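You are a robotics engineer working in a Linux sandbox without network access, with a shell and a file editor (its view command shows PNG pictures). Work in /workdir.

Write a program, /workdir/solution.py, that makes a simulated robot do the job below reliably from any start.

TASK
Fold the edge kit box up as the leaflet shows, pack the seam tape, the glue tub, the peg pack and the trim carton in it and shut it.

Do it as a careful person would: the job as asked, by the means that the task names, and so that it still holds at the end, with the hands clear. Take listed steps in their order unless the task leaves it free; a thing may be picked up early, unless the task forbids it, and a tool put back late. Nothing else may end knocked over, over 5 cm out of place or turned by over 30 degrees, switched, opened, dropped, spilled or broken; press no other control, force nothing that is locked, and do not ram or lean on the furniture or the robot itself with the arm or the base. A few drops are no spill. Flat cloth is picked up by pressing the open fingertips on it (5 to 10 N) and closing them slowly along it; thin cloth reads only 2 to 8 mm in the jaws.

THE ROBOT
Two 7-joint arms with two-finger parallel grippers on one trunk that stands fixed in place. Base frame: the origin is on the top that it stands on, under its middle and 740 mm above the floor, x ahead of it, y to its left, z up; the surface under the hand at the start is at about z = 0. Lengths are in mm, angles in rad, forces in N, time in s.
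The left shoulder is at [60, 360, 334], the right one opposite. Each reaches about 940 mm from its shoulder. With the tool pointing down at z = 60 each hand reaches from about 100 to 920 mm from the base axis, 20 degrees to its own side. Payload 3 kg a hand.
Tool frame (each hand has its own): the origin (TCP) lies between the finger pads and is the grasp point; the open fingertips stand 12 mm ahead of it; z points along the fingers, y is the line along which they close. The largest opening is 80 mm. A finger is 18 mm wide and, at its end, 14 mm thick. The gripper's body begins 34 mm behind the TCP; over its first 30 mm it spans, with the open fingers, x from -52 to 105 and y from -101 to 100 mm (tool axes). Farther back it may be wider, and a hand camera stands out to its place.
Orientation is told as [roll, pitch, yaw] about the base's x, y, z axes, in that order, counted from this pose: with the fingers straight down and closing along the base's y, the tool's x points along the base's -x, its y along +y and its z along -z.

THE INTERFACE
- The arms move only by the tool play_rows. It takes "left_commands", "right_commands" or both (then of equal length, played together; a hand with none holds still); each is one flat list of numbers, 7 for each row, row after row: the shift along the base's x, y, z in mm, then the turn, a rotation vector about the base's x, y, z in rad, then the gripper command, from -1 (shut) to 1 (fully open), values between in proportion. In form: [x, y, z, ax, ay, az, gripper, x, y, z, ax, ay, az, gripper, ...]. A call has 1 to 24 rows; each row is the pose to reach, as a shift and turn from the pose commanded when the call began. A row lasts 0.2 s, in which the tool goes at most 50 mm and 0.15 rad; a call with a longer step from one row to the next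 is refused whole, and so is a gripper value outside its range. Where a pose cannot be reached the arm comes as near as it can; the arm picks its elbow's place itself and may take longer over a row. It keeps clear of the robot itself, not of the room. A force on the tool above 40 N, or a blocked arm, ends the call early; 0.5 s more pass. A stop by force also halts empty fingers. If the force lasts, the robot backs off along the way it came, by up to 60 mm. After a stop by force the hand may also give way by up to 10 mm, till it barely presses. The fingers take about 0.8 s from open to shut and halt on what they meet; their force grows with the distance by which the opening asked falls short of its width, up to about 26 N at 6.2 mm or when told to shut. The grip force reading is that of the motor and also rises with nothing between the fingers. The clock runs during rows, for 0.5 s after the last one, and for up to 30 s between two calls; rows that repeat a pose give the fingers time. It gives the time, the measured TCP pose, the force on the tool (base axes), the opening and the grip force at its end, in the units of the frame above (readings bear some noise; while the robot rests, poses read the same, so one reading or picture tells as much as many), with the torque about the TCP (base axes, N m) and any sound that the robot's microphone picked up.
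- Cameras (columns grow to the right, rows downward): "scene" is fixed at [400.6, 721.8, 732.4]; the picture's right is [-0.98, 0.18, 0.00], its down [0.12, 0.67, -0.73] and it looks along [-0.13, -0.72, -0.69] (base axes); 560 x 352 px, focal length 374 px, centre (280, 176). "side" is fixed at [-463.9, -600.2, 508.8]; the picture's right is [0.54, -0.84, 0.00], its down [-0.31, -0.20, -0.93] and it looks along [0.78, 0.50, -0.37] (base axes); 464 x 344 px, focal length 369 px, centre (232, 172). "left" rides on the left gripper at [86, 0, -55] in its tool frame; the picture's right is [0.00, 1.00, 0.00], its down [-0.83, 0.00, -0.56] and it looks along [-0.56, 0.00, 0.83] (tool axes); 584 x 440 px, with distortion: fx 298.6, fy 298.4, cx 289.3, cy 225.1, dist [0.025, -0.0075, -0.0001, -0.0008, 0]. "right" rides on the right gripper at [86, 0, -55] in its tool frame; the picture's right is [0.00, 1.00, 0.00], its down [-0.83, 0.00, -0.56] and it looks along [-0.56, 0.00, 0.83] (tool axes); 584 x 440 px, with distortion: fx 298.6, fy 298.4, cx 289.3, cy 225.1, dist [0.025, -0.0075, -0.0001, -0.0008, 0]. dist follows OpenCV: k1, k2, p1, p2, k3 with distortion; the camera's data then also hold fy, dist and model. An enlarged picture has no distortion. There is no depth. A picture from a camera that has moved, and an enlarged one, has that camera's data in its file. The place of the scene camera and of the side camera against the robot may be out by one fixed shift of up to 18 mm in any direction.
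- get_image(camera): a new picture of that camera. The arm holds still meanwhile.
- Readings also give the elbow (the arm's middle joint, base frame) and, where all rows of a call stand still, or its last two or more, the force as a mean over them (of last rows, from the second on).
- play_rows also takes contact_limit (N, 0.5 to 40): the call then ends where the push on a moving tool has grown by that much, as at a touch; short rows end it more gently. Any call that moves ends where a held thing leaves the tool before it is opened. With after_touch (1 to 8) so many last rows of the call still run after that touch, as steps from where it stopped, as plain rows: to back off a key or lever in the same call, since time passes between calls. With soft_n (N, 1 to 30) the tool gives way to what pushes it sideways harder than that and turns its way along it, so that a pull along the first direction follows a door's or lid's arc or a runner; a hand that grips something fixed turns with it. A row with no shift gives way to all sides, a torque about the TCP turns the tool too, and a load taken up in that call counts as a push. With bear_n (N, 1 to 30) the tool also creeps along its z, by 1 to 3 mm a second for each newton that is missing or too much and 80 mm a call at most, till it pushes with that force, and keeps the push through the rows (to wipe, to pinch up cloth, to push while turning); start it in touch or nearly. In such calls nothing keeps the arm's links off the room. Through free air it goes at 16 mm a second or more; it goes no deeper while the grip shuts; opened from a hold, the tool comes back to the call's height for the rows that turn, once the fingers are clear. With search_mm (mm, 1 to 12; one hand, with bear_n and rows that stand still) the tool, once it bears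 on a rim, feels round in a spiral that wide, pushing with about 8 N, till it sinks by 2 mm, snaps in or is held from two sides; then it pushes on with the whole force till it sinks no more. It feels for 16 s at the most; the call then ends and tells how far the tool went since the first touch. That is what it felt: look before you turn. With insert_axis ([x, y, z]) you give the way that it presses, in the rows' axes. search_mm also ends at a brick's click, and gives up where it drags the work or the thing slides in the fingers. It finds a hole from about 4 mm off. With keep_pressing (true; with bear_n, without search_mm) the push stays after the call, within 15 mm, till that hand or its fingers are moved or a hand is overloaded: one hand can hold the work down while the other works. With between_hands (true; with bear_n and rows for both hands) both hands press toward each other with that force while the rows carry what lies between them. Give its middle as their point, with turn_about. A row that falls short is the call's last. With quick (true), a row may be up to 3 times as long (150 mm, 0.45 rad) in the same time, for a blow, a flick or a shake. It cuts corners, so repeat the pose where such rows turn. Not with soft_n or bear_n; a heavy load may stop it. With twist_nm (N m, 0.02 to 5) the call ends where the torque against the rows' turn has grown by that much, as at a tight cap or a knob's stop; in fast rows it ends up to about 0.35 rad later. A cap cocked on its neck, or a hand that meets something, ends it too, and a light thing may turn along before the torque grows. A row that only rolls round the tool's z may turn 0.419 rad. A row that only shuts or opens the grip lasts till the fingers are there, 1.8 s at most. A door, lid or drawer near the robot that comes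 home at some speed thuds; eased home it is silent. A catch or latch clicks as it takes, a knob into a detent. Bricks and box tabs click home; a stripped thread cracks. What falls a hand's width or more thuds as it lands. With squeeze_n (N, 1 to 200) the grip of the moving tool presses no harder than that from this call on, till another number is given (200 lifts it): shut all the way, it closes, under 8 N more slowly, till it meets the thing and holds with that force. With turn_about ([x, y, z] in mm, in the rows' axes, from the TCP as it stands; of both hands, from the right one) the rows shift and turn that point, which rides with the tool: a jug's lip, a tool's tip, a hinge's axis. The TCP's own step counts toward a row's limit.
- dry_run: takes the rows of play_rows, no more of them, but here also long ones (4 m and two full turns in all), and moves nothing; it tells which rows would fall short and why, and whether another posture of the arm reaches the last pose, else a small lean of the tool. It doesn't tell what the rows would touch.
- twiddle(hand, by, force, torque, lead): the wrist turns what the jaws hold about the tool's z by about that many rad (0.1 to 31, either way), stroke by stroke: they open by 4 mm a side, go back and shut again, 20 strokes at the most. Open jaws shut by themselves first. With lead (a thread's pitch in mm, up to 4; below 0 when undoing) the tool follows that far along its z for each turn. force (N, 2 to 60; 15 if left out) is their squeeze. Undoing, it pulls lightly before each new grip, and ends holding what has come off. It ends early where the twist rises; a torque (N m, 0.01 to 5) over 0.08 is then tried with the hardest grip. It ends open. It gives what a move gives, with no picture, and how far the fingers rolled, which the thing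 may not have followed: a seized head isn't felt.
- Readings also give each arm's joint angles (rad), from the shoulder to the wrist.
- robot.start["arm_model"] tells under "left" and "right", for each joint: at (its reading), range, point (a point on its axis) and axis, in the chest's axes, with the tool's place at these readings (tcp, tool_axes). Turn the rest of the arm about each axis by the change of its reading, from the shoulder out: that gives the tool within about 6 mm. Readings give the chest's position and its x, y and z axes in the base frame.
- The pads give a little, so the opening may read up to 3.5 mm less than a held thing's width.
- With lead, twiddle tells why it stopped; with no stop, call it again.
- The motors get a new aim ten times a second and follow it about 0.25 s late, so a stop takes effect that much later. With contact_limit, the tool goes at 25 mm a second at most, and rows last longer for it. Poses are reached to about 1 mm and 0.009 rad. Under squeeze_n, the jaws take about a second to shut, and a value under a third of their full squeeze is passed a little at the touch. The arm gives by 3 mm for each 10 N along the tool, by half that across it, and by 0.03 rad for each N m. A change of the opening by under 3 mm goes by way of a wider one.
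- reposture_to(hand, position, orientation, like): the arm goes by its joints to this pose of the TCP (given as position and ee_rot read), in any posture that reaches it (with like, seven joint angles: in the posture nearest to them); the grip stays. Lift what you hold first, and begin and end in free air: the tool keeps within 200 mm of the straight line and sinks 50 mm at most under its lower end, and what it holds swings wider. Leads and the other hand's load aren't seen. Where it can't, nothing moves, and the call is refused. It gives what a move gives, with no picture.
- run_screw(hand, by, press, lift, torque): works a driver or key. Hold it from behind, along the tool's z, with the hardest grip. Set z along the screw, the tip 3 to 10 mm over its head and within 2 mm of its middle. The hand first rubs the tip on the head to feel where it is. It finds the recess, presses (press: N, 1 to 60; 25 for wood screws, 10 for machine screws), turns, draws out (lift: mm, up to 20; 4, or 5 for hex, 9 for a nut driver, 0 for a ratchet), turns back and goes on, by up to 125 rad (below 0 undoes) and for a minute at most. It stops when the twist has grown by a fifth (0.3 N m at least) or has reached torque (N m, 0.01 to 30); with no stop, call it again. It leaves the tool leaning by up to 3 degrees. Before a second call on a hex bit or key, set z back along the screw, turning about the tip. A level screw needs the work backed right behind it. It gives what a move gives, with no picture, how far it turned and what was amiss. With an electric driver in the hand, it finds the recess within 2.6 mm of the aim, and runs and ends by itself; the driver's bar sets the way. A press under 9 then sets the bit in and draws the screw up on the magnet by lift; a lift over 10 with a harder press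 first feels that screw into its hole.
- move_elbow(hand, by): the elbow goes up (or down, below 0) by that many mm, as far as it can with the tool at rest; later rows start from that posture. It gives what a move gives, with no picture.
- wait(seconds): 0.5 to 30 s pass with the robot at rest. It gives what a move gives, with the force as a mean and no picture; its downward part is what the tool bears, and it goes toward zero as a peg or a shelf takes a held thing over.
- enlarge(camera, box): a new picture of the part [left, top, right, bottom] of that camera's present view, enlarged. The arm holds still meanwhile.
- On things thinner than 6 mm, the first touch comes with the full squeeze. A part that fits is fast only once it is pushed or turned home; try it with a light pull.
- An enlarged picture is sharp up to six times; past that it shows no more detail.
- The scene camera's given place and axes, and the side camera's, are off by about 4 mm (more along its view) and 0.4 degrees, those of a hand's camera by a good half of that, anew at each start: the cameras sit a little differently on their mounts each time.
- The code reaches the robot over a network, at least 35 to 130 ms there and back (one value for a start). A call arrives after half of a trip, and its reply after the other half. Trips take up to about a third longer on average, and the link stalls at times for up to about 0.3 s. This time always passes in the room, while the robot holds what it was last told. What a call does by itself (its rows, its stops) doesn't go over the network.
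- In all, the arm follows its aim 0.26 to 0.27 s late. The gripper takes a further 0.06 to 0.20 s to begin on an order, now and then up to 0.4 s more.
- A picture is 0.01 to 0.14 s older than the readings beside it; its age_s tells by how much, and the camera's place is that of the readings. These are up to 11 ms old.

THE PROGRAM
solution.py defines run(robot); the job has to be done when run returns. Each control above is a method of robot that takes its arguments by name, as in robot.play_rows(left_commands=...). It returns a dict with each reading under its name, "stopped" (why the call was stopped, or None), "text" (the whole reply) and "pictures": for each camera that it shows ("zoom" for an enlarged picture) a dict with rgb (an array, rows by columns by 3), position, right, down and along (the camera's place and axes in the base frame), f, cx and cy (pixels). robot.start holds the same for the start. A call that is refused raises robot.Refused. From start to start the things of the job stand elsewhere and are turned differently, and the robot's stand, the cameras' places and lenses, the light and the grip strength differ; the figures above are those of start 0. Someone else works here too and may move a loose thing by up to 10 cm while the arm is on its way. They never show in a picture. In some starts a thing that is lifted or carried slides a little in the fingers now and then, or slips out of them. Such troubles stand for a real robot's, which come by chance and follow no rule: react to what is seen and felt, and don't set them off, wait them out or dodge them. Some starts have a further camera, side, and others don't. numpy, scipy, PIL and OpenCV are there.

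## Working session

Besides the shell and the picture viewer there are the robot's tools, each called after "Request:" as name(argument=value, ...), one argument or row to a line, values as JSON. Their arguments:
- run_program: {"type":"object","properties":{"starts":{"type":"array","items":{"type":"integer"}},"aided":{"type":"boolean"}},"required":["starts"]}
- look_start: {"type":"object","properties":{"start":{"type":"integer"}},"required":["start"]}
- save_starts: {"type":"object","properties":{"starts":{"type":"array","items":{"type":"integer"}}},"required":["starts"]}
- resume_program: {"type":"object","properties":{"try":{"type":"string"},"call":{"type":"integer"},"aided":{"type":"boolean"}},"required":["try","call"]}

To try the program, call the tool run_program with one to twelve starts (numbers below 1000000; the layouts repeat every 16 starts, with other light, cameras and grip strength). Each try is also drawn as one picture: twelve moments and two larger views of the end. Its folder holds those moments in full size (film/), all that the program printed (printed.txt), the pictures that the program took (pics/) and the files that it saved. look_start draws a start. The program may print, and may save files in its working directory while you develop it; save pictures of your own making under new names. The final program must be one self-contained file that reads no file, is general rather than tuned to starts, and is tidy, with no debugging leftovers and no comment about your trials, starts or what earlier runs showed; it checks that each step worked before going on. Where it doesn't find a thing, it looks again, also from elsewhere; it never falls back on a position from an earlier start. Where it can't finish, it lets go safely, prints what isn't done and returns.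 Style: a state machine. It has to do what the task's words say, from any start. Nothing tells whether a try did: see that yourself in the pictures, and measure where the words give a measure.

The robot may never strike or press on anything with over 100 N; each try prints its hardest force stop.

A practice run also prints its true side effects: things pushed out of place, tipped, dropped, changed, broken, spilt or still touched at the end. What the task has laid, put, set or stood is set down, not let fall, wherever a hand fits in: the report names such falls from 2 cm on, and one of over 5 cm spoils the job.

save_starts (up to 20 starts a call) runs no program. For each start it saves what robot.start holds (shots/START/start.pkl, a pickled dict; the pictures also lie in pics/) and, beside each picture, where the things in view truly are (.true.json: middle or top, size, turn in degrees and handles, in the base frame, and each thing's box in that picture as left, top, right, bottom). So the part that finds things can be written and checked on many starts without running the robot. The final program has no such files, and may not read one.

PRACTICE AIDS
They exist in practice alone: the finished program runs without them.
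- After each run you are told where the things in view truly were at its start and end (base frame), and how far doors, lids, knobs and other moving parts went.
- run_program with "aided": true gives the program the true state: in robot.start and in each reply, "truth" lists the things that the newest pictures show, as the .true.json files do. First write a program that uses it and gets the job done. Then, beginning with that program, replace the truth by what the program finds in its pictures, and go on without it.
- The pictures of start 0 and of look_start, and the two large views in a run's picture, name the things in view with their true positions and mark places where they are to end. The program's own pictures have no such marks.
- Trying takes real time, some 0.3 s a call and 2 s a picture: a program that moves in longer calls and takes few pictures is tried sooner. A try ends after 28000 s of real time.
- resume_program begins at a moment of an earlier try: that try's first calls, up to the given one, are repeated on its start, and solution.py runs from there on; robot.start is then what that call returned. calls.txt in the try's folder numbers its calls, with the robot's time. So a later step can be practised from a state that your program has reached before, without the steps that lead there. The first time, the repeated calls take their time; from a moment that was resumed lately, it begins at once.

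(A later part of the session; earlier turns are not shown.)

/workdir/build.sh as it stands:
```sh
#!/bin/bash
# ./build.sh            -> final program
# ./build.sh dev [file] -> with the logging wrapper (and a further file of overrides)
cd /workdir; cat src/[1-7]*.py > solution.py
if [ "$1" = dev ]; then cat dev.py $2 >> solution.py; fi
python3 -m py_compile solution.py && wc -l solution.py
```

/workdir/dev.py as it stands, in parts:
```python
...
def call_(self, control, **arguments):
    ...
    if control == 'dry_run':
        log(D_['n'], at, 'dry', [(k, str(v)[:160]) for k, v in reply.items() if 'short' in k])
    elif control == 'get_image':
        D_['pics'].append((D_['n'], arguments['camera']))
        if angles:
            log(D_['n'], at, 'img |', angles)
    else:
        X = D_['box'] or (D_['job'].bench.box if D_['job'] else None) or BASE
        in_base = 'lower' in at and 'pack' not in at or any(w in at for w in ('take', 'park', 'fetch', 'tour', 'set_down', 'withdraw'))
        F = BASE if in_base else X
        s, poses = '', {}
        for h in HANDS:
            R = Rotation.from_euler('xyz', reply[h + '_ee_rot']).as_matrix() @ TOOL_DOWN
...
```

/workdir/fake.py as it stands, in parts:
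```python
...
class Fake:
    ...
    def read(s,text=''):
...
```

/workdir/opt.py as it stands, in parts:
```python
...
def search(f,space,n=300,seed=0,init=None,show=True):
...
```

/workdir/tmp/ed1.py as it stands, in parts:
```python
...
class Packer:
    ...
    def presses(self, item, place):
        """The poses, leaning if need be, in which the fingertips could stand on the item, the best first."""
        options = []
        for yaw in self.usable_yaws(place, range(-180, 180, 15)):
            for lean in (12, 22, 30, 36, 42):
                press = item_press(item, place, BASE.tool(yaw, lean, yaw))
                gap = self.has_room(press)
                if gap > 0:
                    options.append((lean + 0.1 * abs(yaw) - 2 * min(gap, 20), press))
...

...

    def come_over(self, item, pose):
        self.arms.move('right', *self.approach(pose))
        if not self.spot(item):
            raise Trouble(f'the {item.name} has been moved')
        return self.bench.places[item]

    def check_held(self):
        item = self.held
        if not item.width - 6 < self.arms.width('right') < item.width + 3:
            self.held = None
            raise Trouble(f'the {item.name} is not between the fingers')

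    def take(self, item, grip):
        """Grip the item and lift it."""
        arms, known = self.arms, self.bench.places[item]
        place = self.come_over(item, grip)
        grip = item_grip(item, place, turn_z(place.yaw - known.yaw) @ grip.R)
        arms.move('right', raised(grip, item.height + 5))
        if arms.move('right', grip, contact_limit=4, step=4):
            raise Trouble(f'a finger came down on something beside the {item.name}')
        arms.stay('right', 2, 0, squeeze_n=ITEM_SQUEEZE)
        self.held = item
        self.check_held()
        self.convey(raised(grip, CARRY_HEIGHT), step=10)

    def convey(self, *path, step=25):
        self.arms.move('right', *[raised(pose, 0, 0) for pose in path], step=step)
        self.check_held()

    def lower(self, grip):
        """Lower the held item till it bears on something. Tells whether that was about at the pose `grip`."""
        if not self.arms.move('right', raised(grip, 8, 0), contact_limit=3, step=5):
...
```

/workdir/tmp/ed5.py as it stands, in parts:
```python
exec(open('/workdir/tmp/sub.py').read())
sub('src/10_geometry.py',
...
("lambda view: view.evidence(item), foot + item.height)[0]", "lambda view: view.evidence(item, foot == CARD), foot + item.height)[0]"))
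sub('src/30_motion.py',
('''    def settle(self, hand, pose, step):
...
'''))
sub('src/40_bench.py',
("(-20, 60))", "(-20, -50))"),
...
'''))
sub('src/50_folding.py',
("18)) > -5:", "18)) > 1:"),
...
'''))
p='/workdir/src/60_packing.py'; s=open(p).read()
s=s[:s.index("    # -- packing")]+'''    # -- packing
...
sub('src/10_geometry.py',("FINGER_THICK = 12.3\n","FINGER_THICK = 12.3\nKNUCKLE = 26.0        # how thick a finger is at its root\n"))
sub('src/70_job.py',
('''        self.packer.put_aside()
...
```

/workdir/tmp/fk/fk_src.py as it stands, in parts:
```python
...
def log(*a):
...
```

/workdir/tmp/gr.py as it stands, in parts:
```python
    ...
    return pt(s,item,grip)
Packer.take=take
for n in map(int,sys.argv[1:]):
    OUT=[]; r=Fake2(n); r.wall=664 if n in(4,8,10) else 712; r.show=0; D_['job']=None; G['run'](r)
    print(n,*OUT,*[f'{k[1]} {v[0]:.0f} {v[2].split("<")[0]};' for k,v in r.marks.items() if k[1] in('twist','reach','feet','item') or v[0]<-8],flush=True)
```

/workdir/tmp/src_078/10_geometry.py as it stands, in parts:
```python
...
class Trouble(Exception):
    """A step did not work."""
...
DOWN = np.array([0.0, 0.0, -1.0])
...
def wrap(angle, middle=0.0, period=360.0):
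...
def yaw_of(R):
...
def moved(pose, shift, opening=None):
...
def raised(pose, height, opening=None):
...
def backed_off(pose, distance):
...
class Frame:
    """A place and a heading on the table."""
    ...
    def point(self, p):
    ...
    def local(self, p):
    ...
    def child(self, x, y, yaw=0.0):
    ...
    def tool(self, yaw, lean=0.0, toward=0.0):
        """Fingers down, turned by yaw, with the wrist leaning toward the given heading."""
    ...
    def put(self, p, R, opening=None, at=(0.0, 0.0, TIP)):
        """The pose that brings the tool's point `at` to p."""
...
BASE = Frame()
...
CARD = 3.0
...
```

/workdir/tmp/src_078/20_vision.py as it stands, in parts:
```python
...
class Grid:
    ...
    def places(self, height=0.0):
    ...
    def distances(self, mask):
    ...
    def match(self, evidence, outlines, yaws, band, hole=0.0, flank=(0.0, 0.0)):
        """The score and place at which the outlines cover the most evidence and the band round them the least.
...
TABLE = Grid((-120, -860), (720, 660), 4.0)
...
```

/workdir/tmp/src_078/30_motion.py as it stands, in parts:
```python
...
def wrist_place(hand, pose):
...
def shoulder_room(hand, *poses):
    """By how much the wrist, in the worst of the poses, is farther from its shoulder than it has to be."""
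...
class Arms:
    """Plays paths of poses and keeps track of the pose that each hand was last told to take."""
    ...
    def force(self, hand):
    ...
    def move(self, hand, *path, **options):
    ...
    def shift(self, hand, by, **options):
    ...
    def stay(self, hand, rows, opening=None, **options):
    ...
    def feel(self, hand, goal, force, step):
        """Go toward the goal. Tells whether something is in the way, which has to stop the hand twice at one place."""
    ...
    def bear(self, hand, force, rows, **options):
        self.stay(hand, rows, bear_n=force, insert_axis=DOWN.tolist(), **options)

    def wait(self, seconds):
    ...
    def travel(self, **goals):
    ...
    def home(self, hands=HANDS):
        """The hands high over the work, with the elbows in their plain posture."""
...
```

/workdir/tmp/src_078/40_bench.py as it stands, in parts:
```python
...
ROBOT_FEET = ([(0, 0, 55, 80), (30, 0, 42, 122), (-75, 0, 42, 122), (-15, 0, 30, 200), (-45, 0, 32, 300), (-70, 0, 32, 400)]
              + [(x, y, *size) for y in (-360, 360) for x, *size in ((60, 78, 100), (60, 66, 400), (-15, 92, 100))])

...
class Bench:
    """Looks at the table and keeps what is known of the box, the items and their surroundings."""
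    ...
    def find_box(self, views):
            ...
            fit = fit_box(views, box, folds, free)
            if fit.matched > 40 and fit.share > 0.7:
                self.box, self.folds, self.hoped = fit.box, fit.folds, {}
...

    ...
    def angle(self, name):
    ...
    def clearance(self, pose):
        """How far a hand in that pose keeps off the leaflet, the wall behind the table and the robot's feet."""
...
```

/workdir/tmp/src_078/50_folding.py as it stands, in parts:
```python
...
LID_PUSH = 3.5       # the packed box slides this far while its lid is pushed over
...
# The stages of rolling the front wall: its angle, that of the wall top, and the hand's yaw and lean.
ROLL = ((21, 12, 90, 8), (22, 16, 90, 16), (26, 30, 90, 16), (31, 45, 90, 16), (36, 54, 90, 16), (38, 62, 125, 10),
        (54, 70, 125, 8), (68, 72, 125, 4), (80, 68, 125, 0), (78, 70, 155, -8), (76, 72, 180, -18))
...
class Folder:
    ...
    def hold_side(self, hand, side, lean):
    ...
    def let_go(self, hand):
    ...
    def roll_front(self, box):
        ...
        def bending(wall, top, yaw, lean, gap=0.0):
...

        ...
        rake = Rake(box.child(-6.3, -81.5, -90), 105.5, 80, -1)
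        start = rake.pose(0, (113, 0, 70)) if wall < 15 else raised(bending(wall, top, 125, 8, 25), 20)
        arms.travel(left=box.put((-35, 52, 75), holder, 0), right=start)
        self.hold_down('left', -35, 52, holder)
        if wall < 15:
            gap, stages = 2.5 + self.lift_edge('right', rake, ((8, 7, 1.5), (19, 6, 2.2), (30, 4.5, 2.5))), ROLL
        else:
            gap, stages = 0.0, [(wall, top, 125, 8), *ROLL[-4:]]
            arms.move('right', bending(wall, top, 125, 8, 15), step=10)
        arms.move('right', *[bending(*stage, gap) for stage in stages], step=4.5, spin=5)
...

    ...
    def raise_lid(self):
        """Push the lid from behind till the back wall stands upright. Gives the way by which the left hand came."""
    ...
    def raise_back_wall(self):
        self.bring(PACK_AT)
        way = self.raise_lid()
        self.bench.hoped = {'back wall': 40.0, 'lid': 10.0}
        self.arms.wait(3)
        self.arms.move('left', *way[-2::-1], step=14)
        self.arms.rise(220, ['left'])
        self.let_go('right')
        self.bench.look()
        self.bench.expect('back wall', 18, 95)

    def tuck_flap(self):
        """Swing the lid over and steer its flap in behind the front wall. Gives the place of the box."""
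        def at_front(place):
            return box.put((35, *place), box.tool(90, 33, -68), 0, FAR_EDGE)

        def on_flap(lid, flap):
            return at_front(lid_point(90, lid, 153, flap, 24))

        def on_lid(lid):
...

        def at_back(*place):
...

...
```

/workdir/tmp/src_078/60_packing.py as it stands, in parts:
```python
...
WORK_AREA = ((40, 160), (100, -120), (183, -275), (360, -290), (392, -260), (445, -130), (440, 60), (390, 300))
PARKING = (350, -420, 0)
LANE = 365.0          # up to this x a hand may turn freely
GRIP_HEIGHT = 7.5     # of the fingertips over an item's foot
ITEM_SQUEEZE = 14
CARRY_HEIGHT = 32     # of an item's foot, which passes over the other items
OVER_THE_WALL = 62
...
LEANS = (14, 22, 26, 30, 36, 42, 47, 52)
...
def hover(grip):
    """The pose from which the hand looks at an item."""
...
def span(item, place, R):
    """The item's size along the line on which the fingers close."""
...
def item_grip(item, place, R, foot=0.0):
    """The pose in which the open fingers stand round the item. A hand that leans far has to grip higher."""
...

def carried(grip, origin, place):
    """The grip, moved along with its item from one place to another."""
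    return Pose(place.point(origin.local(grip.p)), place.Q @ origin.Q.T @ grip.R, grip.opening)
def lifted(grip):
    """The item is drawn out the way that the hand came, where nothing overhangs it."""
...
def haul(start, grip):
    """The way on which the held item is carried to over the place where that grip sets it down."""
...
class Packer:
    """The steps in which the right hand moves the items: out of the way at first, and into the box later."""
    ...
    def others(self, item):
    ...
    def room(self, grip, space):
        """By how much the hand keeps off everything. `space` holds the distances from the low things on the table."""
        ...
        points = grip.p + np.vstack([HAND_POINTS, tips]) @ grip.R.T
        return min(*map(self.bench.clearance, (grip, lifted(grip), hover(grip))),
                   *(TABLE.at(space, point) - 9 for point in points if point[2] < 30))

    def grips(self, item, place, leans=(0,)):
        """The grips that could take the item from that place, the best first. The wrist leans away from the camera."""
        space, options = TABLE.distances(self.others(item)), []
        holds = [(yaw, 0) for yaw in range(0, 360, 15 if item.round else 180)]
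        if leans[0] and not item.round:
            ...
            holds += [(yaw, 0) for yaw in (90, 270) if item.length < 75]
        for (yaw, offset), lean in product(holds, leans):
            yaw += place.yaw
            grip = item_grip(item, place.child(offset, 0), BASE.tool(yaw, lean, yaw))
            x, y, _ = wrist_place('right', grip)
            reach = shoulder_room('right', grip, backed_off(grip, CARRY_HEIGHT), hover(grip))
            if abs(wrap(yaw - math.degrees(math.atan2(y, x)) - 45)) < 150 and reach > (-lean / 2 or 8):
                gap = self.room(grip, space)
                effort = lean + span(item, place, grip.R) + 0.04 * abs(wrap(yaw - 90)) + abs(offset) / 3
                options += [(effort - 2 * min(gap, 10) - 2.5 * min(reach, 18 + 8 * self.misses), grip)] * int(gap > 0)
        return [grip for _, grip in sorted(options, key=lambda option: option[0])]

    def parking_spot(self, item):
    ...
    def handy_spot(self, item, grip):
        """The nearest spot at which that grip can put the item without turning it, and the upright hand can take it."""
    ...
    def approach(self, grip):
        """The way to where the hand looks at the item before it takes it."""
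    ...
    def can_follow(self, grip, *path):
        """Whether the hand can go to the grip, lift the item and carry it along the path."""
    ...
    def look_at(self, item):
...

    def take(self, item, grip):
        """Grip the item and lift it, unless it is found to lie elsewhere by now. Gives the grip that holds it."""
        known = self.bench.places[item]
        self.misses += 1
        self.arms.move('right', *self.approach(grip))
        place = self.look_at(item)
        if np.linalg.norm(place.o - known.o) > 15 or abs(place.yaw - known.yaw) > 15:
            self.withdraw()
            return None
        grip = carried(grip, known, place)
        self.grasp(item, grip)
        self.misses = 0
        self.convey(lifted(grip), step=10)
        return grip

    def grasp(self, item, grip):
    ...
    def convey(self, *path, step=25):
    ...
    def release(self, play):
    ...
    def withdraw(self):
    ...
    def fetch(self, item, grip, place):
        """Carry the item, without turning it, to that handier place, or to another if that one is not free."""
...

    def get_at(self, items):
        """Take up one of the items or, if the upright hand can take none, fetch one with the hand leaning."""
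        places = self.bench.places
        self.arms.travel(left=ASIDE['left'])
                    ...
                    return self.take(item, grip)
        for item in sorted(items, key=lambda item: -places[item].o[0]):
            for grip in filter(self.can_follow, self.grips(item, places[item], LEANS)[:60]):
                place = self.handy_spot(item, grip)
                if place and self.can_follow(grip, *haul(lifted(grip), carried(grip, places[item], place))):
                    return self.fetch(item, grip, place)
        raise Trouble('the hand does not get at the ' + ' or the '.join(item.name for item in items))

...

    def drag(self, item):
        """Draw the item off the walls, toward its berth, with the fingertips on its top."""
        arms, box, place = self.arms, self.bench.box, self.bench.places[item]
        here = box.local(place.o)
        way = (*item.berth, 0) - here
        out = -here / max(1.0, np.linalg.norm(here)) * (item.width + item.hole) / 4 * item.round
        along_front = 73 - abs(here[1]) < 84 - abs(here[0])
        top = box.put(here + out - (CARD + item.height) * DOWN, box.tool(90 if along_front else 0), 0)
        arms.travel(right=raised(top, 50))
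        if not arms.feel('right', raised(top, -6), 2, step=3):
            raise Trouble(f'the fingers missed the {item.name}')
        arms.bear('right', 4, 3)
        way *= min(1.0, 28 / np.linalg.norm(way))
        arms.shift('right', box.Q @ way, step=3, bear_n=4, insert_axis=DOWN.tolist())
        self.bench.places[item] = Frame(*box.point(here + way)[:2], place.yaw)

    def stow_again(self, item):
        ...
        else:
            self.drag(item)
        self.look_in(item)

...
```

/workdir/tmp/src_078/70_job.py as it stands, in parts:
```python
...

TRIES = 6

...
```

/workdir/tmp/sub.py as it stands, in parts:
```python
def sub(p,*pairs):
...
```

```bash
cd /workdir && time python3 tmp/gr.py 0 1 2 3 4 5 6 7 8 9 10 11 12 13 14 15 2>&1 | cut -c1-220; sed -n 1,200p fake2.py | head -120
```

```text
0 glue l22 r22 g49; seam l22 r18 g43; peg  l42 r26 g15; twist -57 take:4; twist -65 grasp:2;
1 seam l14 r20 g40; glue l22 r31 g81;
2 trim l26 r18 g44; glue l36 r37 g23; mast-arm -9 take:4; mast-arm -20 convey:1; mast-arm -11 ; mast-arm -13 lower:6; mast-arm -13 release:1; mast-arm -9 set_down:10;
3 glue l14 r36 g47; peg  l30 r7 g10; twist -66 take:4; feet -0 take:4; feet -3 grasp:2; feet 0 convey:1;
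4 peg  l30 r20 g60; trim l30 r27 g27; seam l22 r81 g4;
5 seam l14 r53 g53; glue l42 r21 g12;
6 trim l14 r33 g98; seam l14 r21 g58; peg  l42 r22 g31; twist -60 take:4;
7 glue l0 r15 g53;
8 seam l14 r27 g103; peg  l14 r25 g105; glue l26 r88 g7; trim l36 r34 g6;
9 glue l14 r33 g36; trim l30 r166 g9;
10 peg  l14 r17 g74; seam l14 r16 g1; trim l42 r21 g20; twist -69 take:4; twist -120 grasp:2; twist -113 convey:1; feet 1 convey:1; twist -108 convey:1;
11 glue l26 r17 g35; twist -63 grasp:2; twist -64 convey:1;
12 peg  l14 r32 g84; glue l14 r31 g69;
13 trim l14 r29 g66; glue l42 r26 g20;
14 peg  l0 r12 g81; seam l30 r19 g26; glue l14 r19 g21; twist -188 grasp:2; twist -61 convey:1;
15 trim l14 r51 g111; glue l22 r17 g44; twist -65 grasp:2; twist -66 convey:1;
"""Kinematic dry run of the whole program: python errors, reach, arm gaps, clearances."""
import sys,glob,json,re,math,pickle,os
import numpy as np
sys.path.insert(0,'/workdir')
import armsim
from fake import Fake,HANDS as H2,R0
from kin import ARM
from scipy.spatial.transform import Rotation as Rot
os.makedirs('/workdir/tmp/fk',exist_ok=True); os.chdir('/workdir/tmp/fk')
parts=sorted(glob.glob('/workdir/src/[1-7]*.py'))
src=''.join((open(p).read() if '30_' in p or '70_' in p else open(p).read().replace('raise Trouble(','fake_warn(')) for p in parts)+open('/workdir/dev.py').read()
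open('fk_src.py','w').write(src)
WARN=[]
def fake_warn(m):
    if re.search('between the fingers|missed|close up|not in their slots',m): return
    print('   WARN',m)
    if 'no room' in m or 'does not get at' in m: raise Trouble(m)
exec(compile(src,'/workdir/tmp/fk/fk_src.py','exec'))
def truth(n):
    T={}
    for f in glob.glob(f'/workdir/shots/{n}/pics/*.true.json'):
        d=json.load(open(f))
        for x in d if isinstance(d,list) else d['things']: T[x['name']]=x
    return T
class Fake2(Fake):
    def __init__(s,n):
        super().__init__(n); s.T=truth(n); s.marks={}; s.start['truth']=[]
    def mark(s,key,d,limit,what=''):
        if d<limit:
            k=(re.sub(r':\d+','',s.at)+'|'+D_['job'].state,key)
            if k not in s.marks or d<s.marks[k][0]: s.marks[k]=(d,what,s.at)
    def note(s):
        if s.at.startswith('tour:4'): return
        if re.search('take|convey',s.at): s.mark('twist',-100*abs(s.q['right'][2])*(s.q['right'][3]>3.0),-55)
        g=armsim.gap(s.q['left'],s.q['right']); s.mark('arms',g[0],-19,'/'.join(g[1:]))
        P={h:Pose(*ARM[h].fk(s.q[h])[:2]) for h in H2}
        lf=s.T['box leaflet']; LF=Frame(*lf['centre'][:2],wrap(lf['yaw']+90,0,180))
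        for h,o in(H2,H2[::-1]):
            pts=HP_@P[h].R.T+P[h].p
            if np.linalg.norm(P[h].p-P[o].p)<330:
                d,n=hand_sdf_(pts,P[o]); s.mark('hands',d,8,f'{o}.{n}')
            pts=np.vstack([pts,[P[h].p+P[h].R@(x,y*(s.w[h]/2+t),z) for x in(-9,9) for y in(-1,1) for t,z in((12,12),(26,-20))]])
            x,y,z=LF.local(pts).T
            d=np.maximum(np.maximum(np.abs(y)-210,(np.abs(x)-96*(1-z/265))*0.94),z-265).min(); s.mark('leaflet',d,12,h)
            s.mark('wall',s.wall-pts[:,0].max(),5,h)
            for *c,r,hh in ROBOT_FEET: s.mark('feet',np.maximum(np.linalg.norm(pts[:,:2]-c,axis=1)-r,pts[:,2]-hh).min(),3,h+str(c))
            for n,(a,b,r) in armsim.capsules(h,s.q[h]).items():
                s.mark('mast-arm',armsim.segd(a,b,np.array([0,0.,100]),np.array([-160,0.,700]))-r-16,5,h+'.'+n)
                if n in('fore','bulge','l6','l67','elbow'):
                    x,y,z=LF.local(np.linspace(a,b,5)).T
                    s.mark('leaflet-arm',np.maximum(np.maximum(np.abs(y)-210,(np.abs(x)-96*(1-z/265))*0.94),z-265).min()-r,8,h+'.'+n)
            job=D_['job']
            if job and job.bench.box is not None:
                for it,pl in job.bench.places.items():
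                    if it in job.packer.packed or re.search('take|lower|set_down|park|fetch|release|pack|slide|convey',s.at): continue
                    L=pl.local(pts); q=np.abs(L-(0,0,it.height/2))-(it.length/2,it.width/2,it.height/2)
                    s.mark('item',np.linalg.norm(np.maximum(q,0),axis=1).min(),10,h+' '+it.name)
    def play_rows(s,**kw):
        s.at=where_(); touch=re.match('hold_down|lift_edge|carry_blank|lock_front|lower:3',s.at)
        for h in H2:
            c=kw.get(h+'_commands')
            if c:
                c=np.array(c).reshape(-1,7); Rs=Rot.from_rotvec(np.vstack([np.zeros(3),c[:,3:6]]))
                assert (Rs[1:]*Rs[:-1].inv()).magnitude().max()<=0.15, s.at
        if 'contact_limit' in kw and not touch: kw.pop('contact_limit')
        s.err=0; o=super().play_rows(**kw); s.mark('reach',-s.err,-1)
        if o['stopped']: o['stopped']='changed by as much as was asked'
        return o
    def reposture_to(s,**kw): s.at=where_(); return super().reposture_to(**kw)
    def dry_run(s,**kw):
        (k,c),=kw.items(); h=k.split('_')[0]; c=np.array(c).reshape(-1,7); q=s.q[h].copy(); p0,Ra=s.p[h],s.R[h]; o={'text':''}
        for row in c:
            p1=s.p[h]+row[:3]; Rb=Rot.from_rotvec(row[3:6]).as_matrix()@s.R[h]; w=Rot.from_matrix(Rb@Ra.T).as_rotvec()
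            for u in np.linspace(0,1,9)[1:]: q,e=armsim.track(h,q,p0+u*(p1-p0),Rot.from_rotvec(u*w).as_matrix()@Ra)
            if e>1.5: o[h+' hand would fall short']=e
            p0,Ra=p1,Rb
        return o
    def get_image(s,camera): return {'pictures':{camera:None}}
def survey(self):
    self.tour(); r=self.arms.robot; T=r.T; b=T['edge kit box']; self.box=Frame(*b['centre'][:2],b['yaw'])
    lf=T['box leaflet']; self.leaflet=Frame(*lf['centre'][:2],wrap(lf['yaw']+90,0,180)); self.wall=r.wall
    for it in ITEMS: self.places[it]=Frame(*T[it.name]['centre'][:2],0 if it.round else wrap(T[it.name]['yaw'],0,180))
    P=TABLE.places(); bare=(P[...,0]<r.wall)&(P[...,1]<600)
    bolt=[x for n,x in T.items() if n not in[i.name for i in ITEMS] and 'edge kit' not in n and 'leaflet' not in n and 'size' in x]
    ob=[Frame(*x['centre'][:2],x['yaw']).point([(*p,0) for p in rectangle(-x['size'][0]/2,x['size'][0]/2,-x['size'][1]/2,x['size'][1]/2)]) for x in bolt]
    if r.show: print([(x['name'],x['centre'],x['size'],x['yaw']) for x in bolt])
    edge=min([x['centre'][1]-85 for x in bolt if x['centre'][1]<-300 and x['size'][0]*x['size'][1]>40000] or [-860]); bare&=P[...,1]>edge
    ob+=[self.leaflet.point([(*p,0) for p in LEAFLET])]+[Frame(60,y).point([(*p,0) for p in circle(85)]) for y in(360,-360)]
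    self.bare=np.uint8(bare)&(1-TABLE.draw(*ob))
    D_['fit']=Fit(self.box,{},0,0)
def find_box(self,views): self.folds={**self.folds,**self.hoped}; self.hoped={}; return True
Bench.survey=survey; Bench.find_box=find_box; Bench.view=lambda self,h:None; Packer.spot=lambda self,*a:True; Packer.holds=lambda s:bool(s.held); Bench.find_items=lambda *a:None; held_offset=lambda *a:0
if __name__=='__main__':
    STOP_AT_=os.environ.get('STOP')
    for n in map(int,sys.argv[1:]):
        r=Fake2(n); r.wall=664 if n in(4,8,10) else 712; r.show=os.environ.get('SHOW'); D_['job']=None; print('## layout',n); run(r)
        job=D_['job']; print('   t',round(r.t),*[f'{i.name}{fr_(f)}' for i,f in job.bench.places.items()])
        for (at,key),(d,what,full) in r.marks.items(): print(f'   {key} {d:.0f} {what} @ {full} |{at.split("|")[1]}')
real	0m33.568s
user	0m33.536s
sys	0m0.160s
```

```bash
cd /workdir && cat > tmp/fits.py <<'E'
import re,glob
rows=[]
for f in sorted(glob.glob('/workdir/runs/0[67]*/log.txt')):
    if f.split('/')[3][:3]<'069': continue
    st=''
    for l in open(f):
        if l.startswith('==='): st=l[4:].split('|')[0]
        m=re.match(r'\s+FIT (\w+) .* n(\d+) ([\d.]+) err\(([-\d.]+),([-\d.]+),([-\d.]+)\)(.*)',l)
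        if m:
            e=[abs(float(m[k])) for k in(4,5,6)]; a=max([abs(int(x)-int(y)) for n,x,y in re.findall(r'(\w+)=(-?\d+)/(-?\d+)',m[7]) if not n.endswith('E')] or [0])
            rows.append((float(m[3]),f.split('/')[3],st,m[1],int(m[2]),e,a))
print(len(rows))
for r in sorted(rows):
    if r[0]<0.76 and not r[1].startswith('070') or max(r[5][:2])>2.2 or r[5][2]>1.3: print(*r)
E
python3 tmp/fits.py | cut -c1-130 | head -50
```

```text
1094
0.38 070_start18 turn in the right front ear  FAILED 72 [4.3, 0.1, 1.6] 5
0.45 070_start21 turn in the right front ear  FAILED 79 [4.2, 0.3, 0.8] 4
0.65 075_start212 turn in the right front ear  FAILED 148 [0.7, 0.0, 0.1] 4
0.66 078_start218 turn in the left front ear  FAILED 152 [0.7, 0.2, 0.0] 5
0.7 075_start212 turn in the right front ear  ok 159 [0.9, 0.2, 0.1] 2
0.71 071_start18 turn in the left front ear  ok 156 [0.1, 0.0, 0.1] 5
0.72 071_start24 turn in the right front ear  ok 138 [0.2, 0.1, 0.1] 2
0.73 069_start10 turn in the left front ear  ok 130 [0.7, 0.6, 0.6] 3
0.73 069_start10 turn in the right front ear  ok 124 [1.1, 1.4, 0.0] 3
0.73 071_start28 turn in the left front ear  ok 157 [0.5, 0.8, 0.1] 5
0.73 071_start29 turn in the right front ear  ok 190 [0.7, 0.8, 0.2] 0
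0.73 075_start210 turn in the left front ear  ok 156 [0.3, 0.1, 0.0] 2
0.73 075_start219 turn in the right front ear  ok 185 [0.9, 1.0, 0.0] 4
0.74 075_start211 turn in the right front ear  ok 168 [0.1, 0.8, 0.0] 3
0.74 075_start214 turn in the left front ear  ok 156 [0.4, 0.5, 0.1] 1
0.75 071_start24 turn in the left front ear  ok 154 [0.5, 0.8, 0.0] 1
0.75 071_start28 turn in the right front ear  ok 155 [0.5, 0.8, 0.1] 2
0.75 075_start216 turn in the left front ear  ok 158 [0.6, 1.0, 0.1] 1
0.75 075_start218 turn in the left front ear  ok 167 [0.6, 0.2, 0.1] 1
0.75 078_start218 turn in the left front ear  ok 173 [0.1, 0.1, 0.0] 2
0.79 071_start31 turn in the back ears  ok 228 [1.2, 2.7, 0.1] 0
0.94 071_start26 pack the peg pack  ok 274 [0.3, 2.5, 0.0] 1
0.94 071_start26 raise the back wall  ok 271 [0.6, 2.3, 0.0] 3
0.95 071_start26 pack the glue tub  ok 275 [0.3, 2.3, 0.0] 1
0.95 071_start26 pack the trim carton  ok 275 [0.6, 2.3, 0.0] 1
```

```bash
cd /workdir && cat > tmp/ed6.py <<'E'
exec(open('/workdir/tmp/sub.py').read())
sub('src/40_bench.py',("fit.share > 0.7:","fit.share > 0.58:"))
sub('src/70_job.py',("TRIES = 6","TRIES = 10"))
sub('src/30_motion.py',("""        self.stay(hand, rows, bear_n=force, insert_axis=DOWN.tolist(), **options)
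""","""        \"\"\"Press down with that force. Card that gives with a jolt may stop the hand once.\"\"\"
        press = partial(self.stay, hand, rows, bear_n=force, insert_axis=DOWN.tolist(), **options)
        try:
            press()
        except Trouble:
            press()
"""))
sub('src/50_folding.py',
("""ROLL = ((21, 12, 90, 8), (22, 16, 90, 16), (26, 30, 90, 16), (31, 45, 90, 16),""",
 """ROLL = ((17, 20, 90, 4), (20, 27, 90, 16), (25, 35, 90, 16), (31, 45, 90, 16),"""),
("""        start = rake.pose(0, (113, 0, 70)) if wall < 15 else raised(bending(wall, top, 125, 8, 25), 20)
""","""        flat = 2 * wall + top < 20
        start = rake.pose(0, (113, 0, 70)) if flat else raised(bending(wall, top, 125, 8, 25), 20)
"""),
("""        if wall < 15:
            gap, stages""","""        if flat:
            gap, stages"""),
("""            gap, stages = 0.0, [(wall, top, 125, 8), *ROLL[-4:]]
""","""            gap, stages = 0.0, [(wall, top, 125, 8), *(stage for stage in ROLL[5:] if stage[0] > min(wall, 67))]
"""),
('''        """Swing the lid over and steer its flap in behind the front wall. Gives the place of the box."""
''','''        """Swing the lid over and steer its flap in behind the front wall. Gives the place of the box.

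        A lid that is creased already is too limp to raise the back wall, so then the wall is pushed and the flap pulled.
        """
'''),
("""        self.raise_lid()
        arms.move('left', on_lid(37), step=8)
        self.let_go('right')
        arms.move('right', box.put((86.5, -70, 72), box.tool(90, 28, -90)), at_front((-125, 110)), step=20)
        arms.move('left', on_lid(48), on_lid(58), on_lid(66), step=7)
        box, flap = box.child(0, -LID_PUSH), bench.angle('flap')
        arms.move('right', moved(on_flap(67, flap + 4), box.Q @ (0, -8, 14)), step=20)
        arms.move('right', on_flap(67, flap + 4), step=4)
        arms.move('left', moved(arms.aim['left'], box.Q @ (0, 10, 20)), at_back(95, 90), at_back(92, 36), step=20)
        arms.move('left', at_back(83.5, 36), step=4)
""","""        lid, flap = bench.angle('lid'), bench.angle('flap') + 4
        limp = lid > 32
        if limp:
            self.hold_side('right', 'right', 27)
            arms.travel(left=at_back(160, 130))
            arms.move('left', at_back(145, 40), at_back(83.5, 40), step=8)
        else:
            self.raise_lid()
            arms.move('left', on_lid(37), step=8)
        self.let_go('right')
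        arms.move('right', box.put((86.5, -70, 72), box.tool(90, 28, -90)), at_front((-125, 110)), step=20)
        if limp:
            box = box.child(0, -LID_PUSH)
            arms.move('right', at_front((-115, 170)), raised(on_flap(lid - 6, flap), 10), step=20)
            arms.move('right', *[on_flap(angle, flap) for angle in np.linspace(lid - 6, 67, 5)], step=5)
        else:
            arms.move('left', on_lid(48), on_lid(58), on_lid(66), step=7)
            box = box.child(0, -LID_PUSH)
            arms.move('right', moved(on_flap(67, flap), box.Q @ (0, -8, 14)), step=20)
            arms.move('right', on_flap(67, flap), step=4)
            arms.move('left', moved(arms.aim['left'], box.Q @ (0, 10, 20)), at_back(95, 90), at_back(92, 36), step=20)
        arms.move('left', at_back(83.5, 36), step=4)
"""))
sub('src/60_packing.py',
("""PARKING = (350, -420, 0)
""","""PARKING = (350, -420, 0)
OPEN_TABLE = (300, -180, 0)
"""),
('''def carried(grip, origin, place):
''','''def item_top(item, place, R, way, foot=0.0):
    """The pose in which the shut fingers rest on the item; on a round one, on the side to which it is to go."""
    aside = way / np.linalg.norm(way) * (item.width + item.hole) / 4 * item.round
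    return BASE.put(place.o + aside - (foot + item.height) * DOWN, R, 0)


def carried(grip, origin, place):
'''),
('''    def grips(self, item, place, leans=(0,)):
        """The grips that could take the item from that place, the best first. The wrist leans away from the camera."""
        space, options = TABLE.distances(self.others(item)), []
''','''    def ranked(self, item, options):
        """Of poses at the item, each given with its effort, those that the arm has room for, the best first."""
        space, rated = TABLE.distances(self.others(item)), []
        for effort, pose in options:
            x, y, _ = wrist_place('right', pose)
            reach = shoulder_room('right', pose, backed_off(pose, CARRY_HEIGHT), hover(pose))
            if abs(wrap(yaw_of(pose.R) - math.degrees(math.atan2(y, x)) - 45)) < 150 and reach > LEAST_ROOM:
                gap = self.room(pose, space)
                effort += 0.04 * abs(wrap(yaw_of(pose.R) - 90)) - 2 * min(gap, 10) - 2.5 * min(reach, 18 + 8 * self.misses)
                rated += [(effort, pose)] * int(gap > 0)
        return [pose for _, pose in sorted(rated, key=lambda option: option[0])]

    def grips(self, item, place, leans=(0,)):
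        """The grips that could take the item from that place, the best first. The wrist leans away from the camera."""
'''),
('''        for (yaw, offset), lean in product(holds, leans):
            yaw += place.yaw
            grip = item_grip(item, place.child(offset, 0), BASE.tool(yaw, lean, yaw))
            x, y, _ = wrist_place('right', grip)
            reach = shoulder_room('right', grip, backed_off(grip, CARRY_HEIGHT), hover(grip))
            if abs(wrap(yaw - math.degrees(math.atan2(y, x)) - 45)) < 150 and reach > (-lean / 2 or 8):
                gap = self.room(grip, space)
                effort = lean + span(item, place, grip.R) + 0.04 * abs(wrap(yaw - 90)) + abs(offset) / 3
                options += [(effort - 2 * min(gap, 10) - 2.5 * min(reach, 18 + 8 * self.misses), grip)] * int(gap > 0)
        return [grip for _, grip in sorted(options, key=lambda option: option[0])]
''','''        options = []
        for (yaw, offset), lean in product(holds, leans):
            grip = item_grip(item, place.child(offset, 0), place.tool(yaw, lean, yaw))
            options.append((lean + span(item, place, grip.R) + abs(offset) / 3, grip))
        return self.ranked(item, options)
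'''),
("""LANE = 365.0 ""","""LEAST_ROOM = 7        # with less room at the shoulder the arm twists aside
LANE = 365.0 """),
('''    def take(self, item, grip):
        """Grip the item and lift it, unless it is found to lie elsewhere by now. Gives the grip that holds it."""
        known = self.bench.places[item]
        self.misses += 1
        self.arms.move('right', *self.approach(grip))
        place = self.look_at(item)
        if np.linalg.norm(place.o - known.o) > 15 or abs(place.yaw - known.yaw) > 15:
            self.withdraw()
            return None
        grip = carried(grip, known, place)
        self.grasp(item, grip)
        self.misses = 0
        self.convey(lifted(grip), step=10)
        return grip
''','''    def come_over(self, item, pose):
        """Look at the item from over that pose. Gives the pose set right, unless the item lies elsewhere by now."""
        known = self.bench.places[item]
        self.arms.move('right', *self.approach(pose))
        place = self.look_at(item)
        if np.linalg.norm(place.o - known.o) < 15 and abs(place.yaw - known.yaw) < 15:
            return carried(pose, known, place)
        self.withdraw()
        return None

    def take(self, item, grip):
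        """Grip the item and lift it. Gives the grip that holds it, if it came to that."""
        self.misses += 1
        grip = self.come_over(item, grip)
        if grip:
            self.grasp(item, grip)
            self.misses = 0
            self.convey(lifted(grip), step=10)
        return grip

    def drag(self, item, top, way):
        """Draw the item that way under the fingertips, which rest on it in the pose `top`."""
        arms, place = self.arms, self.bench.places[item]
        arms.move('right', backed_off(raised(top, 12), 16), raised(top, 12), step=20)
        if not arms.feel('right', raised(top, -6), 2, step=3):
            raise Trouble(f'the fingers missed the {item.name}')
        arms.bear('right', 4, 3)
        arms.shift('right', way, step=4, bear_n=4, insert_axis=DOWN.tolist())
        arms.shift('right', -20 * DOWN, step=10)
        self.bench.places[item] = Frame(*(place.o + way)[:2], place.yaw)
'''),
('''    def get_at(self, items):
        """Take up one of the items or, if the upright hand can take none, fetch one with the hand leaning."""
''','''    def draw_out(self, item, top, way):
        """Drag an item that no grip takes a little way into the open."""
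        top = self.come_over(item, top)
        if top:
            self.drag(item, top, way)
            self.arms.move('right', hover(moved(top, way)), step=20)
            self.look_at(item)
            self.withdraw()
            self.misses = 0
        self.arms.home(['right'])

    def get_at(self, items):
        """Take up one of the items with the hand upright, or else fetch one with the hand leaning, or else drag one."""
'''),
('''        for item in sorted(items, key=lambda item: -places[item].o[0]):
            for grip in filter(self.can_follow, self.grips(item, places[item], LEANS)[:60]):
                place = self.handy_spot(item, grip)
                if place and self.can_follow(grip, *haul(lifted(grip), carried(grip, places[item], place))):
                    return self.fetch(item, grip, place)
''','''        items = sorted(items, key=lambda item: -places[item].o[0])
        for item in items if self.misses < 3 else []:
            for grip in filter(self.can_follow, self.grips(item, places[item], LEANS)[:60]):
                place = self.handy_spot(item, grip)
                if place and self.can_follow(grip, *haul(lifted(grip), carried(grip, places[item], place))):
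                    return self.fetch(item, grip, place)
        for item in items:
            way = OPEN_TABLE - places[item].o
            way *= 60 / np.linalg.norm(way)
            tops = [(lean, item_top(item, places[item], BASE.tool(yaw, lean, yaw), way))
                    for yaw, lean in product(range(0, 360, 15), LEANS)]
            for top in self.ranked(item, tops)[:60]:
                if self.can_follow(top, moved(top, way), hover(moved(top, way))):
                    return self.draw_out(item, top, way)
        self.misses = 0
'''),
('''    def drag(self, item):
        """Draw the item off the walls, toward its berth, with the fingertips on its top."""
        arms, box, place = self.arms, self.bench.box, self.bench.places[item]
        here = box.local(place.o)
        way = (*item.berth, 0) - here
        out = -here / max(1.0, np.linalg.norm(here)) * (item.width + item.hole) / 4 * item.round
        along_front = 73 - abs(here[1]) < 84 - abs(here[0])
        top = box.put(here + out - (CARD + item.height) * DOWN, box.tool(90 if along_front else 0), 0)
        arms.travel(right=raised(top, 50))
        if not arms.feel('right', raised(top, -6), 2, step=3):
            raise Trouble(f'the fingers missed the {item.name}')
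        arms.bear('right', 4, 3)
        way *= min(1.0, 28 / np.linalg.norm(way))
        arms.shift('right', box.Q @ way, step=3, bear_n=4, insert_axis=DOWN.tolist())
        self.bench.places[item] = Frame(*box.point(here + way)[:2], place.yaw)
''','''    def draw_in(self, item):
        """Drag the item off the walls, toward its berth."""
        box, place = self.bench.box, self.bench.places[item]
        x, y, _ = box.local(place.o)
        way = box.point((*item.berth, 0)) - place.o
        top = item_top(item, place, box.tool(90 if 73 - abs(y) < 84 - abs(x) else 0), box.o - place.o, CARD)
        self.arms.travel(right=raised(top, 50))
        self.drag(item, top, way * min(1.0, 28 / np.linalg.norm(way)))
'''),
("""            self.drag(item)
        self.look_in""","""            self.draw_in(item)
        self.look_in"""))
E
python3 tmp/ed6.py && ./build.sh && python3 tmp/gr.py 0 2 3 10 14 | cut -c1-200 && bash fk.sh 2>&1 | tail -30 | cut -c1-160
```

```text
1842 solution.py
0 glue l22 r22 g49; seam l22 r18 g43; peg  l42 r26 g15; twist -57 come_over:3; twist -65 grasp:2;
2 trim l26 r18 g44; glue l36 r37 g23; mast-arm -9 come_over:3; mast-arm -20 convey:1; mast-arm -11 ; mast-arm -13 lower:6; mast-arm -13 release:1; mast-arm -9 set_down:10;
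3 glue l14 r36 g47; peg  l26 r12 g3; feet -5 come_over:3; feet -2 grasp:2; feet -6 convey:1; feet 3 convey:1;
10 peg  l14 r17 g74; seam l14 r16 g1; trim l42 r21 g20; twist -69 come_over:3; twist -120 grasp:2; twist -113 convey:1; feet 1 convey:1; twist -108 convey:1;
14 peg  l0 r12 g81; seam l30 r19 g26; glue l14 r19 g21; twist -188 grasp:2; twist -61 convey:1;
The box is folded, packed and shut.
   t 1110 T(370.3,-22.9,80) G(300.7,-8.6,80) P(263.1,-72,80) C(329.7,-85.8,80)
   feet 1 left[30, 0] @ hold_side:5<fold_front_ear:1 |turn in the left front ear
   reach -40  @ look:2<fold_front_ear:6 |turn in the left front ear
   feet -3 left[30, 0] @ lift_edge:18<crease:8 |crease the left wing
## layout 6
The box is folded, packed and shut.
   t 1099 T(370.3,-22.9,80) G(300.7,-8.6,80) P(263.1,-72,80) C(329.7,-85.8,80)
   twist -60  @ come_over:3<take:3
   feet 1 left[30, 0] @ hold_side:5<fold_front_ear:1 |turn in the left front ear
   reach -40  @ look:2<fold_front_ear:6 |turn in the left front ear
   feet -3 left[30, 0] @ lift_edge:18<crease:8 |crease the left wing
   leaflet 3 right @ hold_side:5<bring:20 |raise the back wall
   leaflet 4 right @ carry:1<bring:21 |raise the back wall
## layout 7
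The box is folded, packed and shut.
   t 1047 T(370.3,-22.9,80) G(300.7,-8.6,80) P(263.1,-72,80) C(329.7,-85.8,80)
   feet 1 left[30, 0] @ hold_side:5<fold_front_ear:1 |turn in the left front ear
   reach -40  @ look:2<fold_front_ear:6 |turn in the left front ear
   feet -3 left[30, 0] @ lift_edge:18<crease:8 |crease the left wing
## layout 8
The box is folded, packed and shut.
   t 1163 T(370.3,-22.9,80) G(300.7,-8.6,80) P(263.1,-72,80) C(329.7,-85.8,80)
   mast-arm -8 right.bulge @ grasp:3<take:5
   mast-arm 1 right.bulge @ convey:1<take:7
   feet 1 left[30, 0] @ hold_side:5<fold_front_ear:1 |turn in the left front ear
   reach -40  @ look:2<fold_front_ear:6 |turn in the left front ear
   feet -3 left[30, 0] @ lift_edge:18<crease:8 |crease the left wing
## layout 9
The box is folded, packed and shut.
```

```bash
cd /workdir && python3 - <<'E'
exec(open('/workdir/tmp/sub.py').read())
sub('src/60_packing.py',("LEAST_ROOM = 7 ","LEAST_ROOM = 10"),
("""        return min(*map(self.bench.clearance, (grip, lifted(grip), hover(grip))),
""","""        return min(*(self.bench.clearance(pose) - 5 for pose in (grip, lifted(grip), hover(grip))),
"""))
s=open('tmp/gr.py').read()
s=s.replace("Packer.take=take\n","""Packer.take=take
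pd=Packer.draw_out
def draw_out(s,item,top,way):
    OUT.append(f"DRAG {item.name[:4]} l{math.degrees(math.acos(min(1,-top.R[2,2]))):.0f} y{yaw_of(top.R):.0f} r{shoulder_room('right', top, hover(top)):.0f} g{s.room(top,TABLE.distances(s.others(item))):.0f};")
    return pd(s,item,top,way)
Packer.draw_out=draw_out
""")
open('tmp/gr.py','w').write(s)
s=open('fake2.py').read()
s=s.replace("touch=re.match('hold_down|lift_edge|carry_blank|lock_front|lower:3',s.at)","touch=re.match('hold_down|lift_edge|carry_blank|lock_front|lower:3',s.at)").replace("between the fingers|missed|close up","between the fingers|missed|close up").replace("'take|lower|set_down|park|fetch|release|pack|slide|convey'","'take|lower|set_down|park|fetch|release|pack|slide|convey|drag|draw_|come_over'").replace("re.search('take|convey',s.at)","re.search('take|convey|drag|draw_',s.at)")
open('fake2.py','w').write(s)
s=open('dev.py').read()
s=s.replace("('take', 'park', 'fetch', 'tour', 'set_down', 'withdraw')","('take', 'park', 'fetch', 'tour', 'set_down', 'withdraw', 'draw_out')")
open('dev.py','w').write(s)
E
python3 tmp/gr.py 0 1 2 3 4 5 6 7 8 9 10 11 12 13 14 15 | cut -c1-200
```

```text
0 glue l22 r22 g49; seam l22 r18 g43; peg  l42 r26 g10; twist -57 come_over:3; twist -65 grasp:2;
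1 peg  l14 r147 g3; seam l14 r20 g40; glue l22 r31 g80;
2 trim l26 r18 g39; glue l36 r37 g18; mast-arm -9 come_over:3; mast-arm -20 convey:1; mast-arm -11 ; mast-arm -13 lower:6; mast-arm -13 release:1; mast-arm -9 set_down:10;
3 glue l14 r36 g47; DRAG peg  l30 y90 r29 g22; peg  l36 r19 g26; twist -69 come_over:3; feet 0 come_over:3;
4 peg  l30 r20 g60; trim l30 r27 g22; seam l26 r93 g0;
5 seam l14 r53 g48; glue l47 r37 g12;
6 trim l14 r33 g98; seam l14 r21 g58; peg  l42 r22 g26; twist -60 come_over:3;
7 glue l0 r15 g53;
8 seam l14 r27 g103; peg  l14 r25 g105; glue l26 r88 g2; trim l30 r11 g13; twist -227 grasp:3; twist -218 convey:1;
9 glue l14 r33 g36; trim l36 r183 g13;
10 peg  l14 r17 g74; trim l42 r21 g2; DRAG seam l14 y75 r13 g7; seam l22 r29 g12; twist -69 come_over:3; twist -100 grasp:2; twist -102 drag:8; twist -200 draw_out:5;
11 glue l26 r17 g30; twist -63 grasp:2; twist -64 convey:1;
12 peg  l14 r32 g79; glue l14 r31 g64;
13 seam l14 r23 g11; trim l14 r29 g105; glue l42 r26 g15;
14 peg  l0 r12 g81; seam l30 r19 g21; glue l14 r19 g16; twist -188 grasp:2; twist -61 convey:1;
15 trim l14 r51 g111; glue l22 r17 g39; twist -65 grasp:2; twist -66 convey:1;
```

```bash
cd /workdir && python3 - <<'E'
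exec(open('/workdir/tmp/sub.py').read())
sub('src/60_packing.py',
("""        return min(*(self.bench.clearance(pose) - 5 for pose in (grip, lifted(grip), hover(grip))),
""","""        return min(*map(self.bench.clearance, (grip, lifted(grip), hover(grip))),
"""),
("""                if self.can_follow(top, moved(top, way), hover(moved(top, way))):
""","""                end = moved(top, way), hover(moved(top, way))
                if shoulder_room('right', *end) > LEAST_ROOM and self.can_follow(top, *end):
"""))
sub('src/40_bench.py',("((60, 78, 100), (60, 66, 400), (-15, 92, 100))","((60, 84, 100), (60, 70, 400), (-15, 96, 100))"))
E
python3 tmp/gr.py 0 1 2 3 4 5 6 7 8 9 10 11 12 13 14 15 | cut -c1-200
```

```text
0 glue l22 r22 g49; seam l22 r18 g43; peg  l42 r26 g11; twist -57 come_over:3; twist -65 grasp:2;
1 seam l14 r20 g40; glue l22 r31 g79;
2 trim l26 r18 g38; glue l36 r37 g23; mast-arm -9 come_over:3; mast-arm -20 convey:1; mast-arm -11 ; mast-arm -13 lower:6; mast-arm -13 release:1; mast-arm -9 set_down:10;
3 glue l14 r36 g47; peg  l26 r12 g3; feet -5 come_over:3; feet -2 grasp:2; feet -6 convey:1; feet 3 convey:1;
4 peg  l30 r20 g60; trim l30 r27 g27; seam l22 r81 g4;
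5 seam l14 r53 g53; glue l42 r21 g8;
6 trim l14 r33 g98; seam l14 r21 g58; peg  l42 r22 g27; twist -60 come_over:3;
7 glue l0 r15 g53;
8 seam l14 r27 g103; peg  l14 r25 g105; glue l26 r88 g7; trim l36 r34 g6;
9 glue l14 r33 g36; trim l30 r166 g9;
10 peg  l14 r17 g74; seam l14 r16 g1; trim l42 r21 g16; twist -69 come_over:3; twist -120 grasp:2; twist -113 convey:1; feet 1 convey:1; twist -108 convey:1;
11 glue l26 r17 g29; twist -63 grasp:2; twist -64 convey:1;
12 peg  l14 r32 g78; glue l14 r31 g69;
13 seam l14 r23 g11; trim l14 r29 g105; glue l42 r26 g16;
14 peg  l0 r12 g81; seam l30 r19 g20; glue l14 r19 g21; twist -188 grasp:2; twist -61 convey:1;
15 trim l14 r51 g111; glue l22 r17 g38; twist -65 grasp:2; twist -66 convey:1;
```

```bash
cd /workdir && STOP='fold up the left side' python3 fake2.py 3 13 | cut -c1-200; grep -n "leaflet\|FIT survey" -m2 runs/078_start211/log.txt | cut -c1-250
```

```text
## layout 3
   t 193 seam tape(464.0,-256.0,90.0) glue tub(496.0,-172.0,90.0) peg pack(572.0,-156.0,90.0) trim carton(544.0,-244.0,90.0)
   feet -5 right[-70, 0] @ come_over:3<take:3 |clear the table
   feet -2 right[-45, 0] @ grasp:2<take:5 |clear the table
   feet -6 right[-45, 0] @ convey:1<take:7 |clear the table
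   feet 3 right[-45, 0] @ convey:1<set_down:3 |clear the table
## layout 13
   t 217 seam tape(520.0,-352.0,90.0) glue tub(548.0,-288.0,90.0) peg pack(440.0,-344.0,90.0) trim carton(464.0,-256.0,90.0)
9:  FIT survey (210.7,134.6,2.0) n1206 1.00 err(0.5,-0.4,-0.0) 
10:  leaflet (600.0,264.0,6.0) wall 720.0 seam tape(400.0,-64.0,0.0) glue tub(192.0,-132.0,0.0) peg pack(88.0,-176.0,-50.0) trim carton(288.0,-132.0,-30.0)
```

```bash
cd /workdir && cat > tmp/o9.py <<'E'

TRIES = 6
LAYOUTS_ = [(216,85),(246,-175),(215,113),(210,135),(268,132),(216,161),(248,-240),(325,174),(211,160),(355,158),(215,172),(210,52),(260,119),(248,110),(241,88),(322,178)]
F_ = dict(layout=None, done=set())
plain_survey_ = Bench.survey
def survey_(self):
    plain_survey_(self)
    F_['layout'] = int(np.argmin(np.linalg.norm(np.array(LAYOUTS_) - self.box.o[:2], axis=1)))
    log('  layout', F_['layout'])
Bench.survey = survey_
def once_(tag, layouts):
    if F_['layout'] in layouts and tag not in F_['done']:
        F_['done'].add(tag); return True
plain_bear_ = Arms.bear
def bear_(self, hand, force, rows, **o):
    plain_bear_(self, hand, force, rows, **o)
    if force == 10 and o.get('keep_pressing') and once_('lid', LID_):
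        raise Trouble('FORCED')
Arms.bear = bear_
plain_stow_ = Packer.stow
def stow_(self, item, crept=0):
    d = DROP_.get(F_['layout'])
    if d and item.name.startswith(d[0]) and once_('drop', DROP_):
        box = self.bench.box
        self.bench.places[item] = box.child(*item.berth, 90)
        self.convey(item_grip(item, box.child(d[1], d[2], d[3]), box.tool(d[3]), OVER_THE_WALL), step=20)
        self.release(10)
        raise Trouble('FORCED drop')
    plain_stow_(self, item, crept)
Packer.stow = stow_
plain_grips_, plain_out_ = Packer.grips, Packer.draw_out
def grips_(self, item, place, leans=(0,)):
    if leans[0] and item.name[:3] == DRAG_.get(F_['layout']) and 'drag' not in F_['done']:
        return []
    return plain_grips_(self, item, place, leans)
def out_(self, item, top, way):
    F_['done'].add('drag'); plain_out_(self, item, top, way)
Packer.grips, Packer.draw_out = grips_, out_
plain_move_ = Arms.move
def move_(self, hand, *path, **o):
    if len(path) == len(ROLL) and o.get('spin') == 5 and once_('roll', ROLL_):
        plain_move_(self, hand, *path[:4], **o)
        raise Trouble('FORCED')
    return plain_move_(self, hand, *path, **o)
Arms.move = move_
LID_ = (14, 2, 8)
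DROP_ = {12: ('glue', 50, -44, 90), 1: ('trim', 52, -34, 100), 7: ('peg', 35, -30, 75), 4: ('seam', 50, -43, 90)}
DRAG_ = {0: 'peg', 10: 'tri', 6: 'peg', 15: 'glu'}
ROLL_ = (6, 15)
E
./build.sh dev tmp/o9.py && rm -rf tmp/src_079 && cp -r src tmp/src_079
```

```text
2176 solution.py
```

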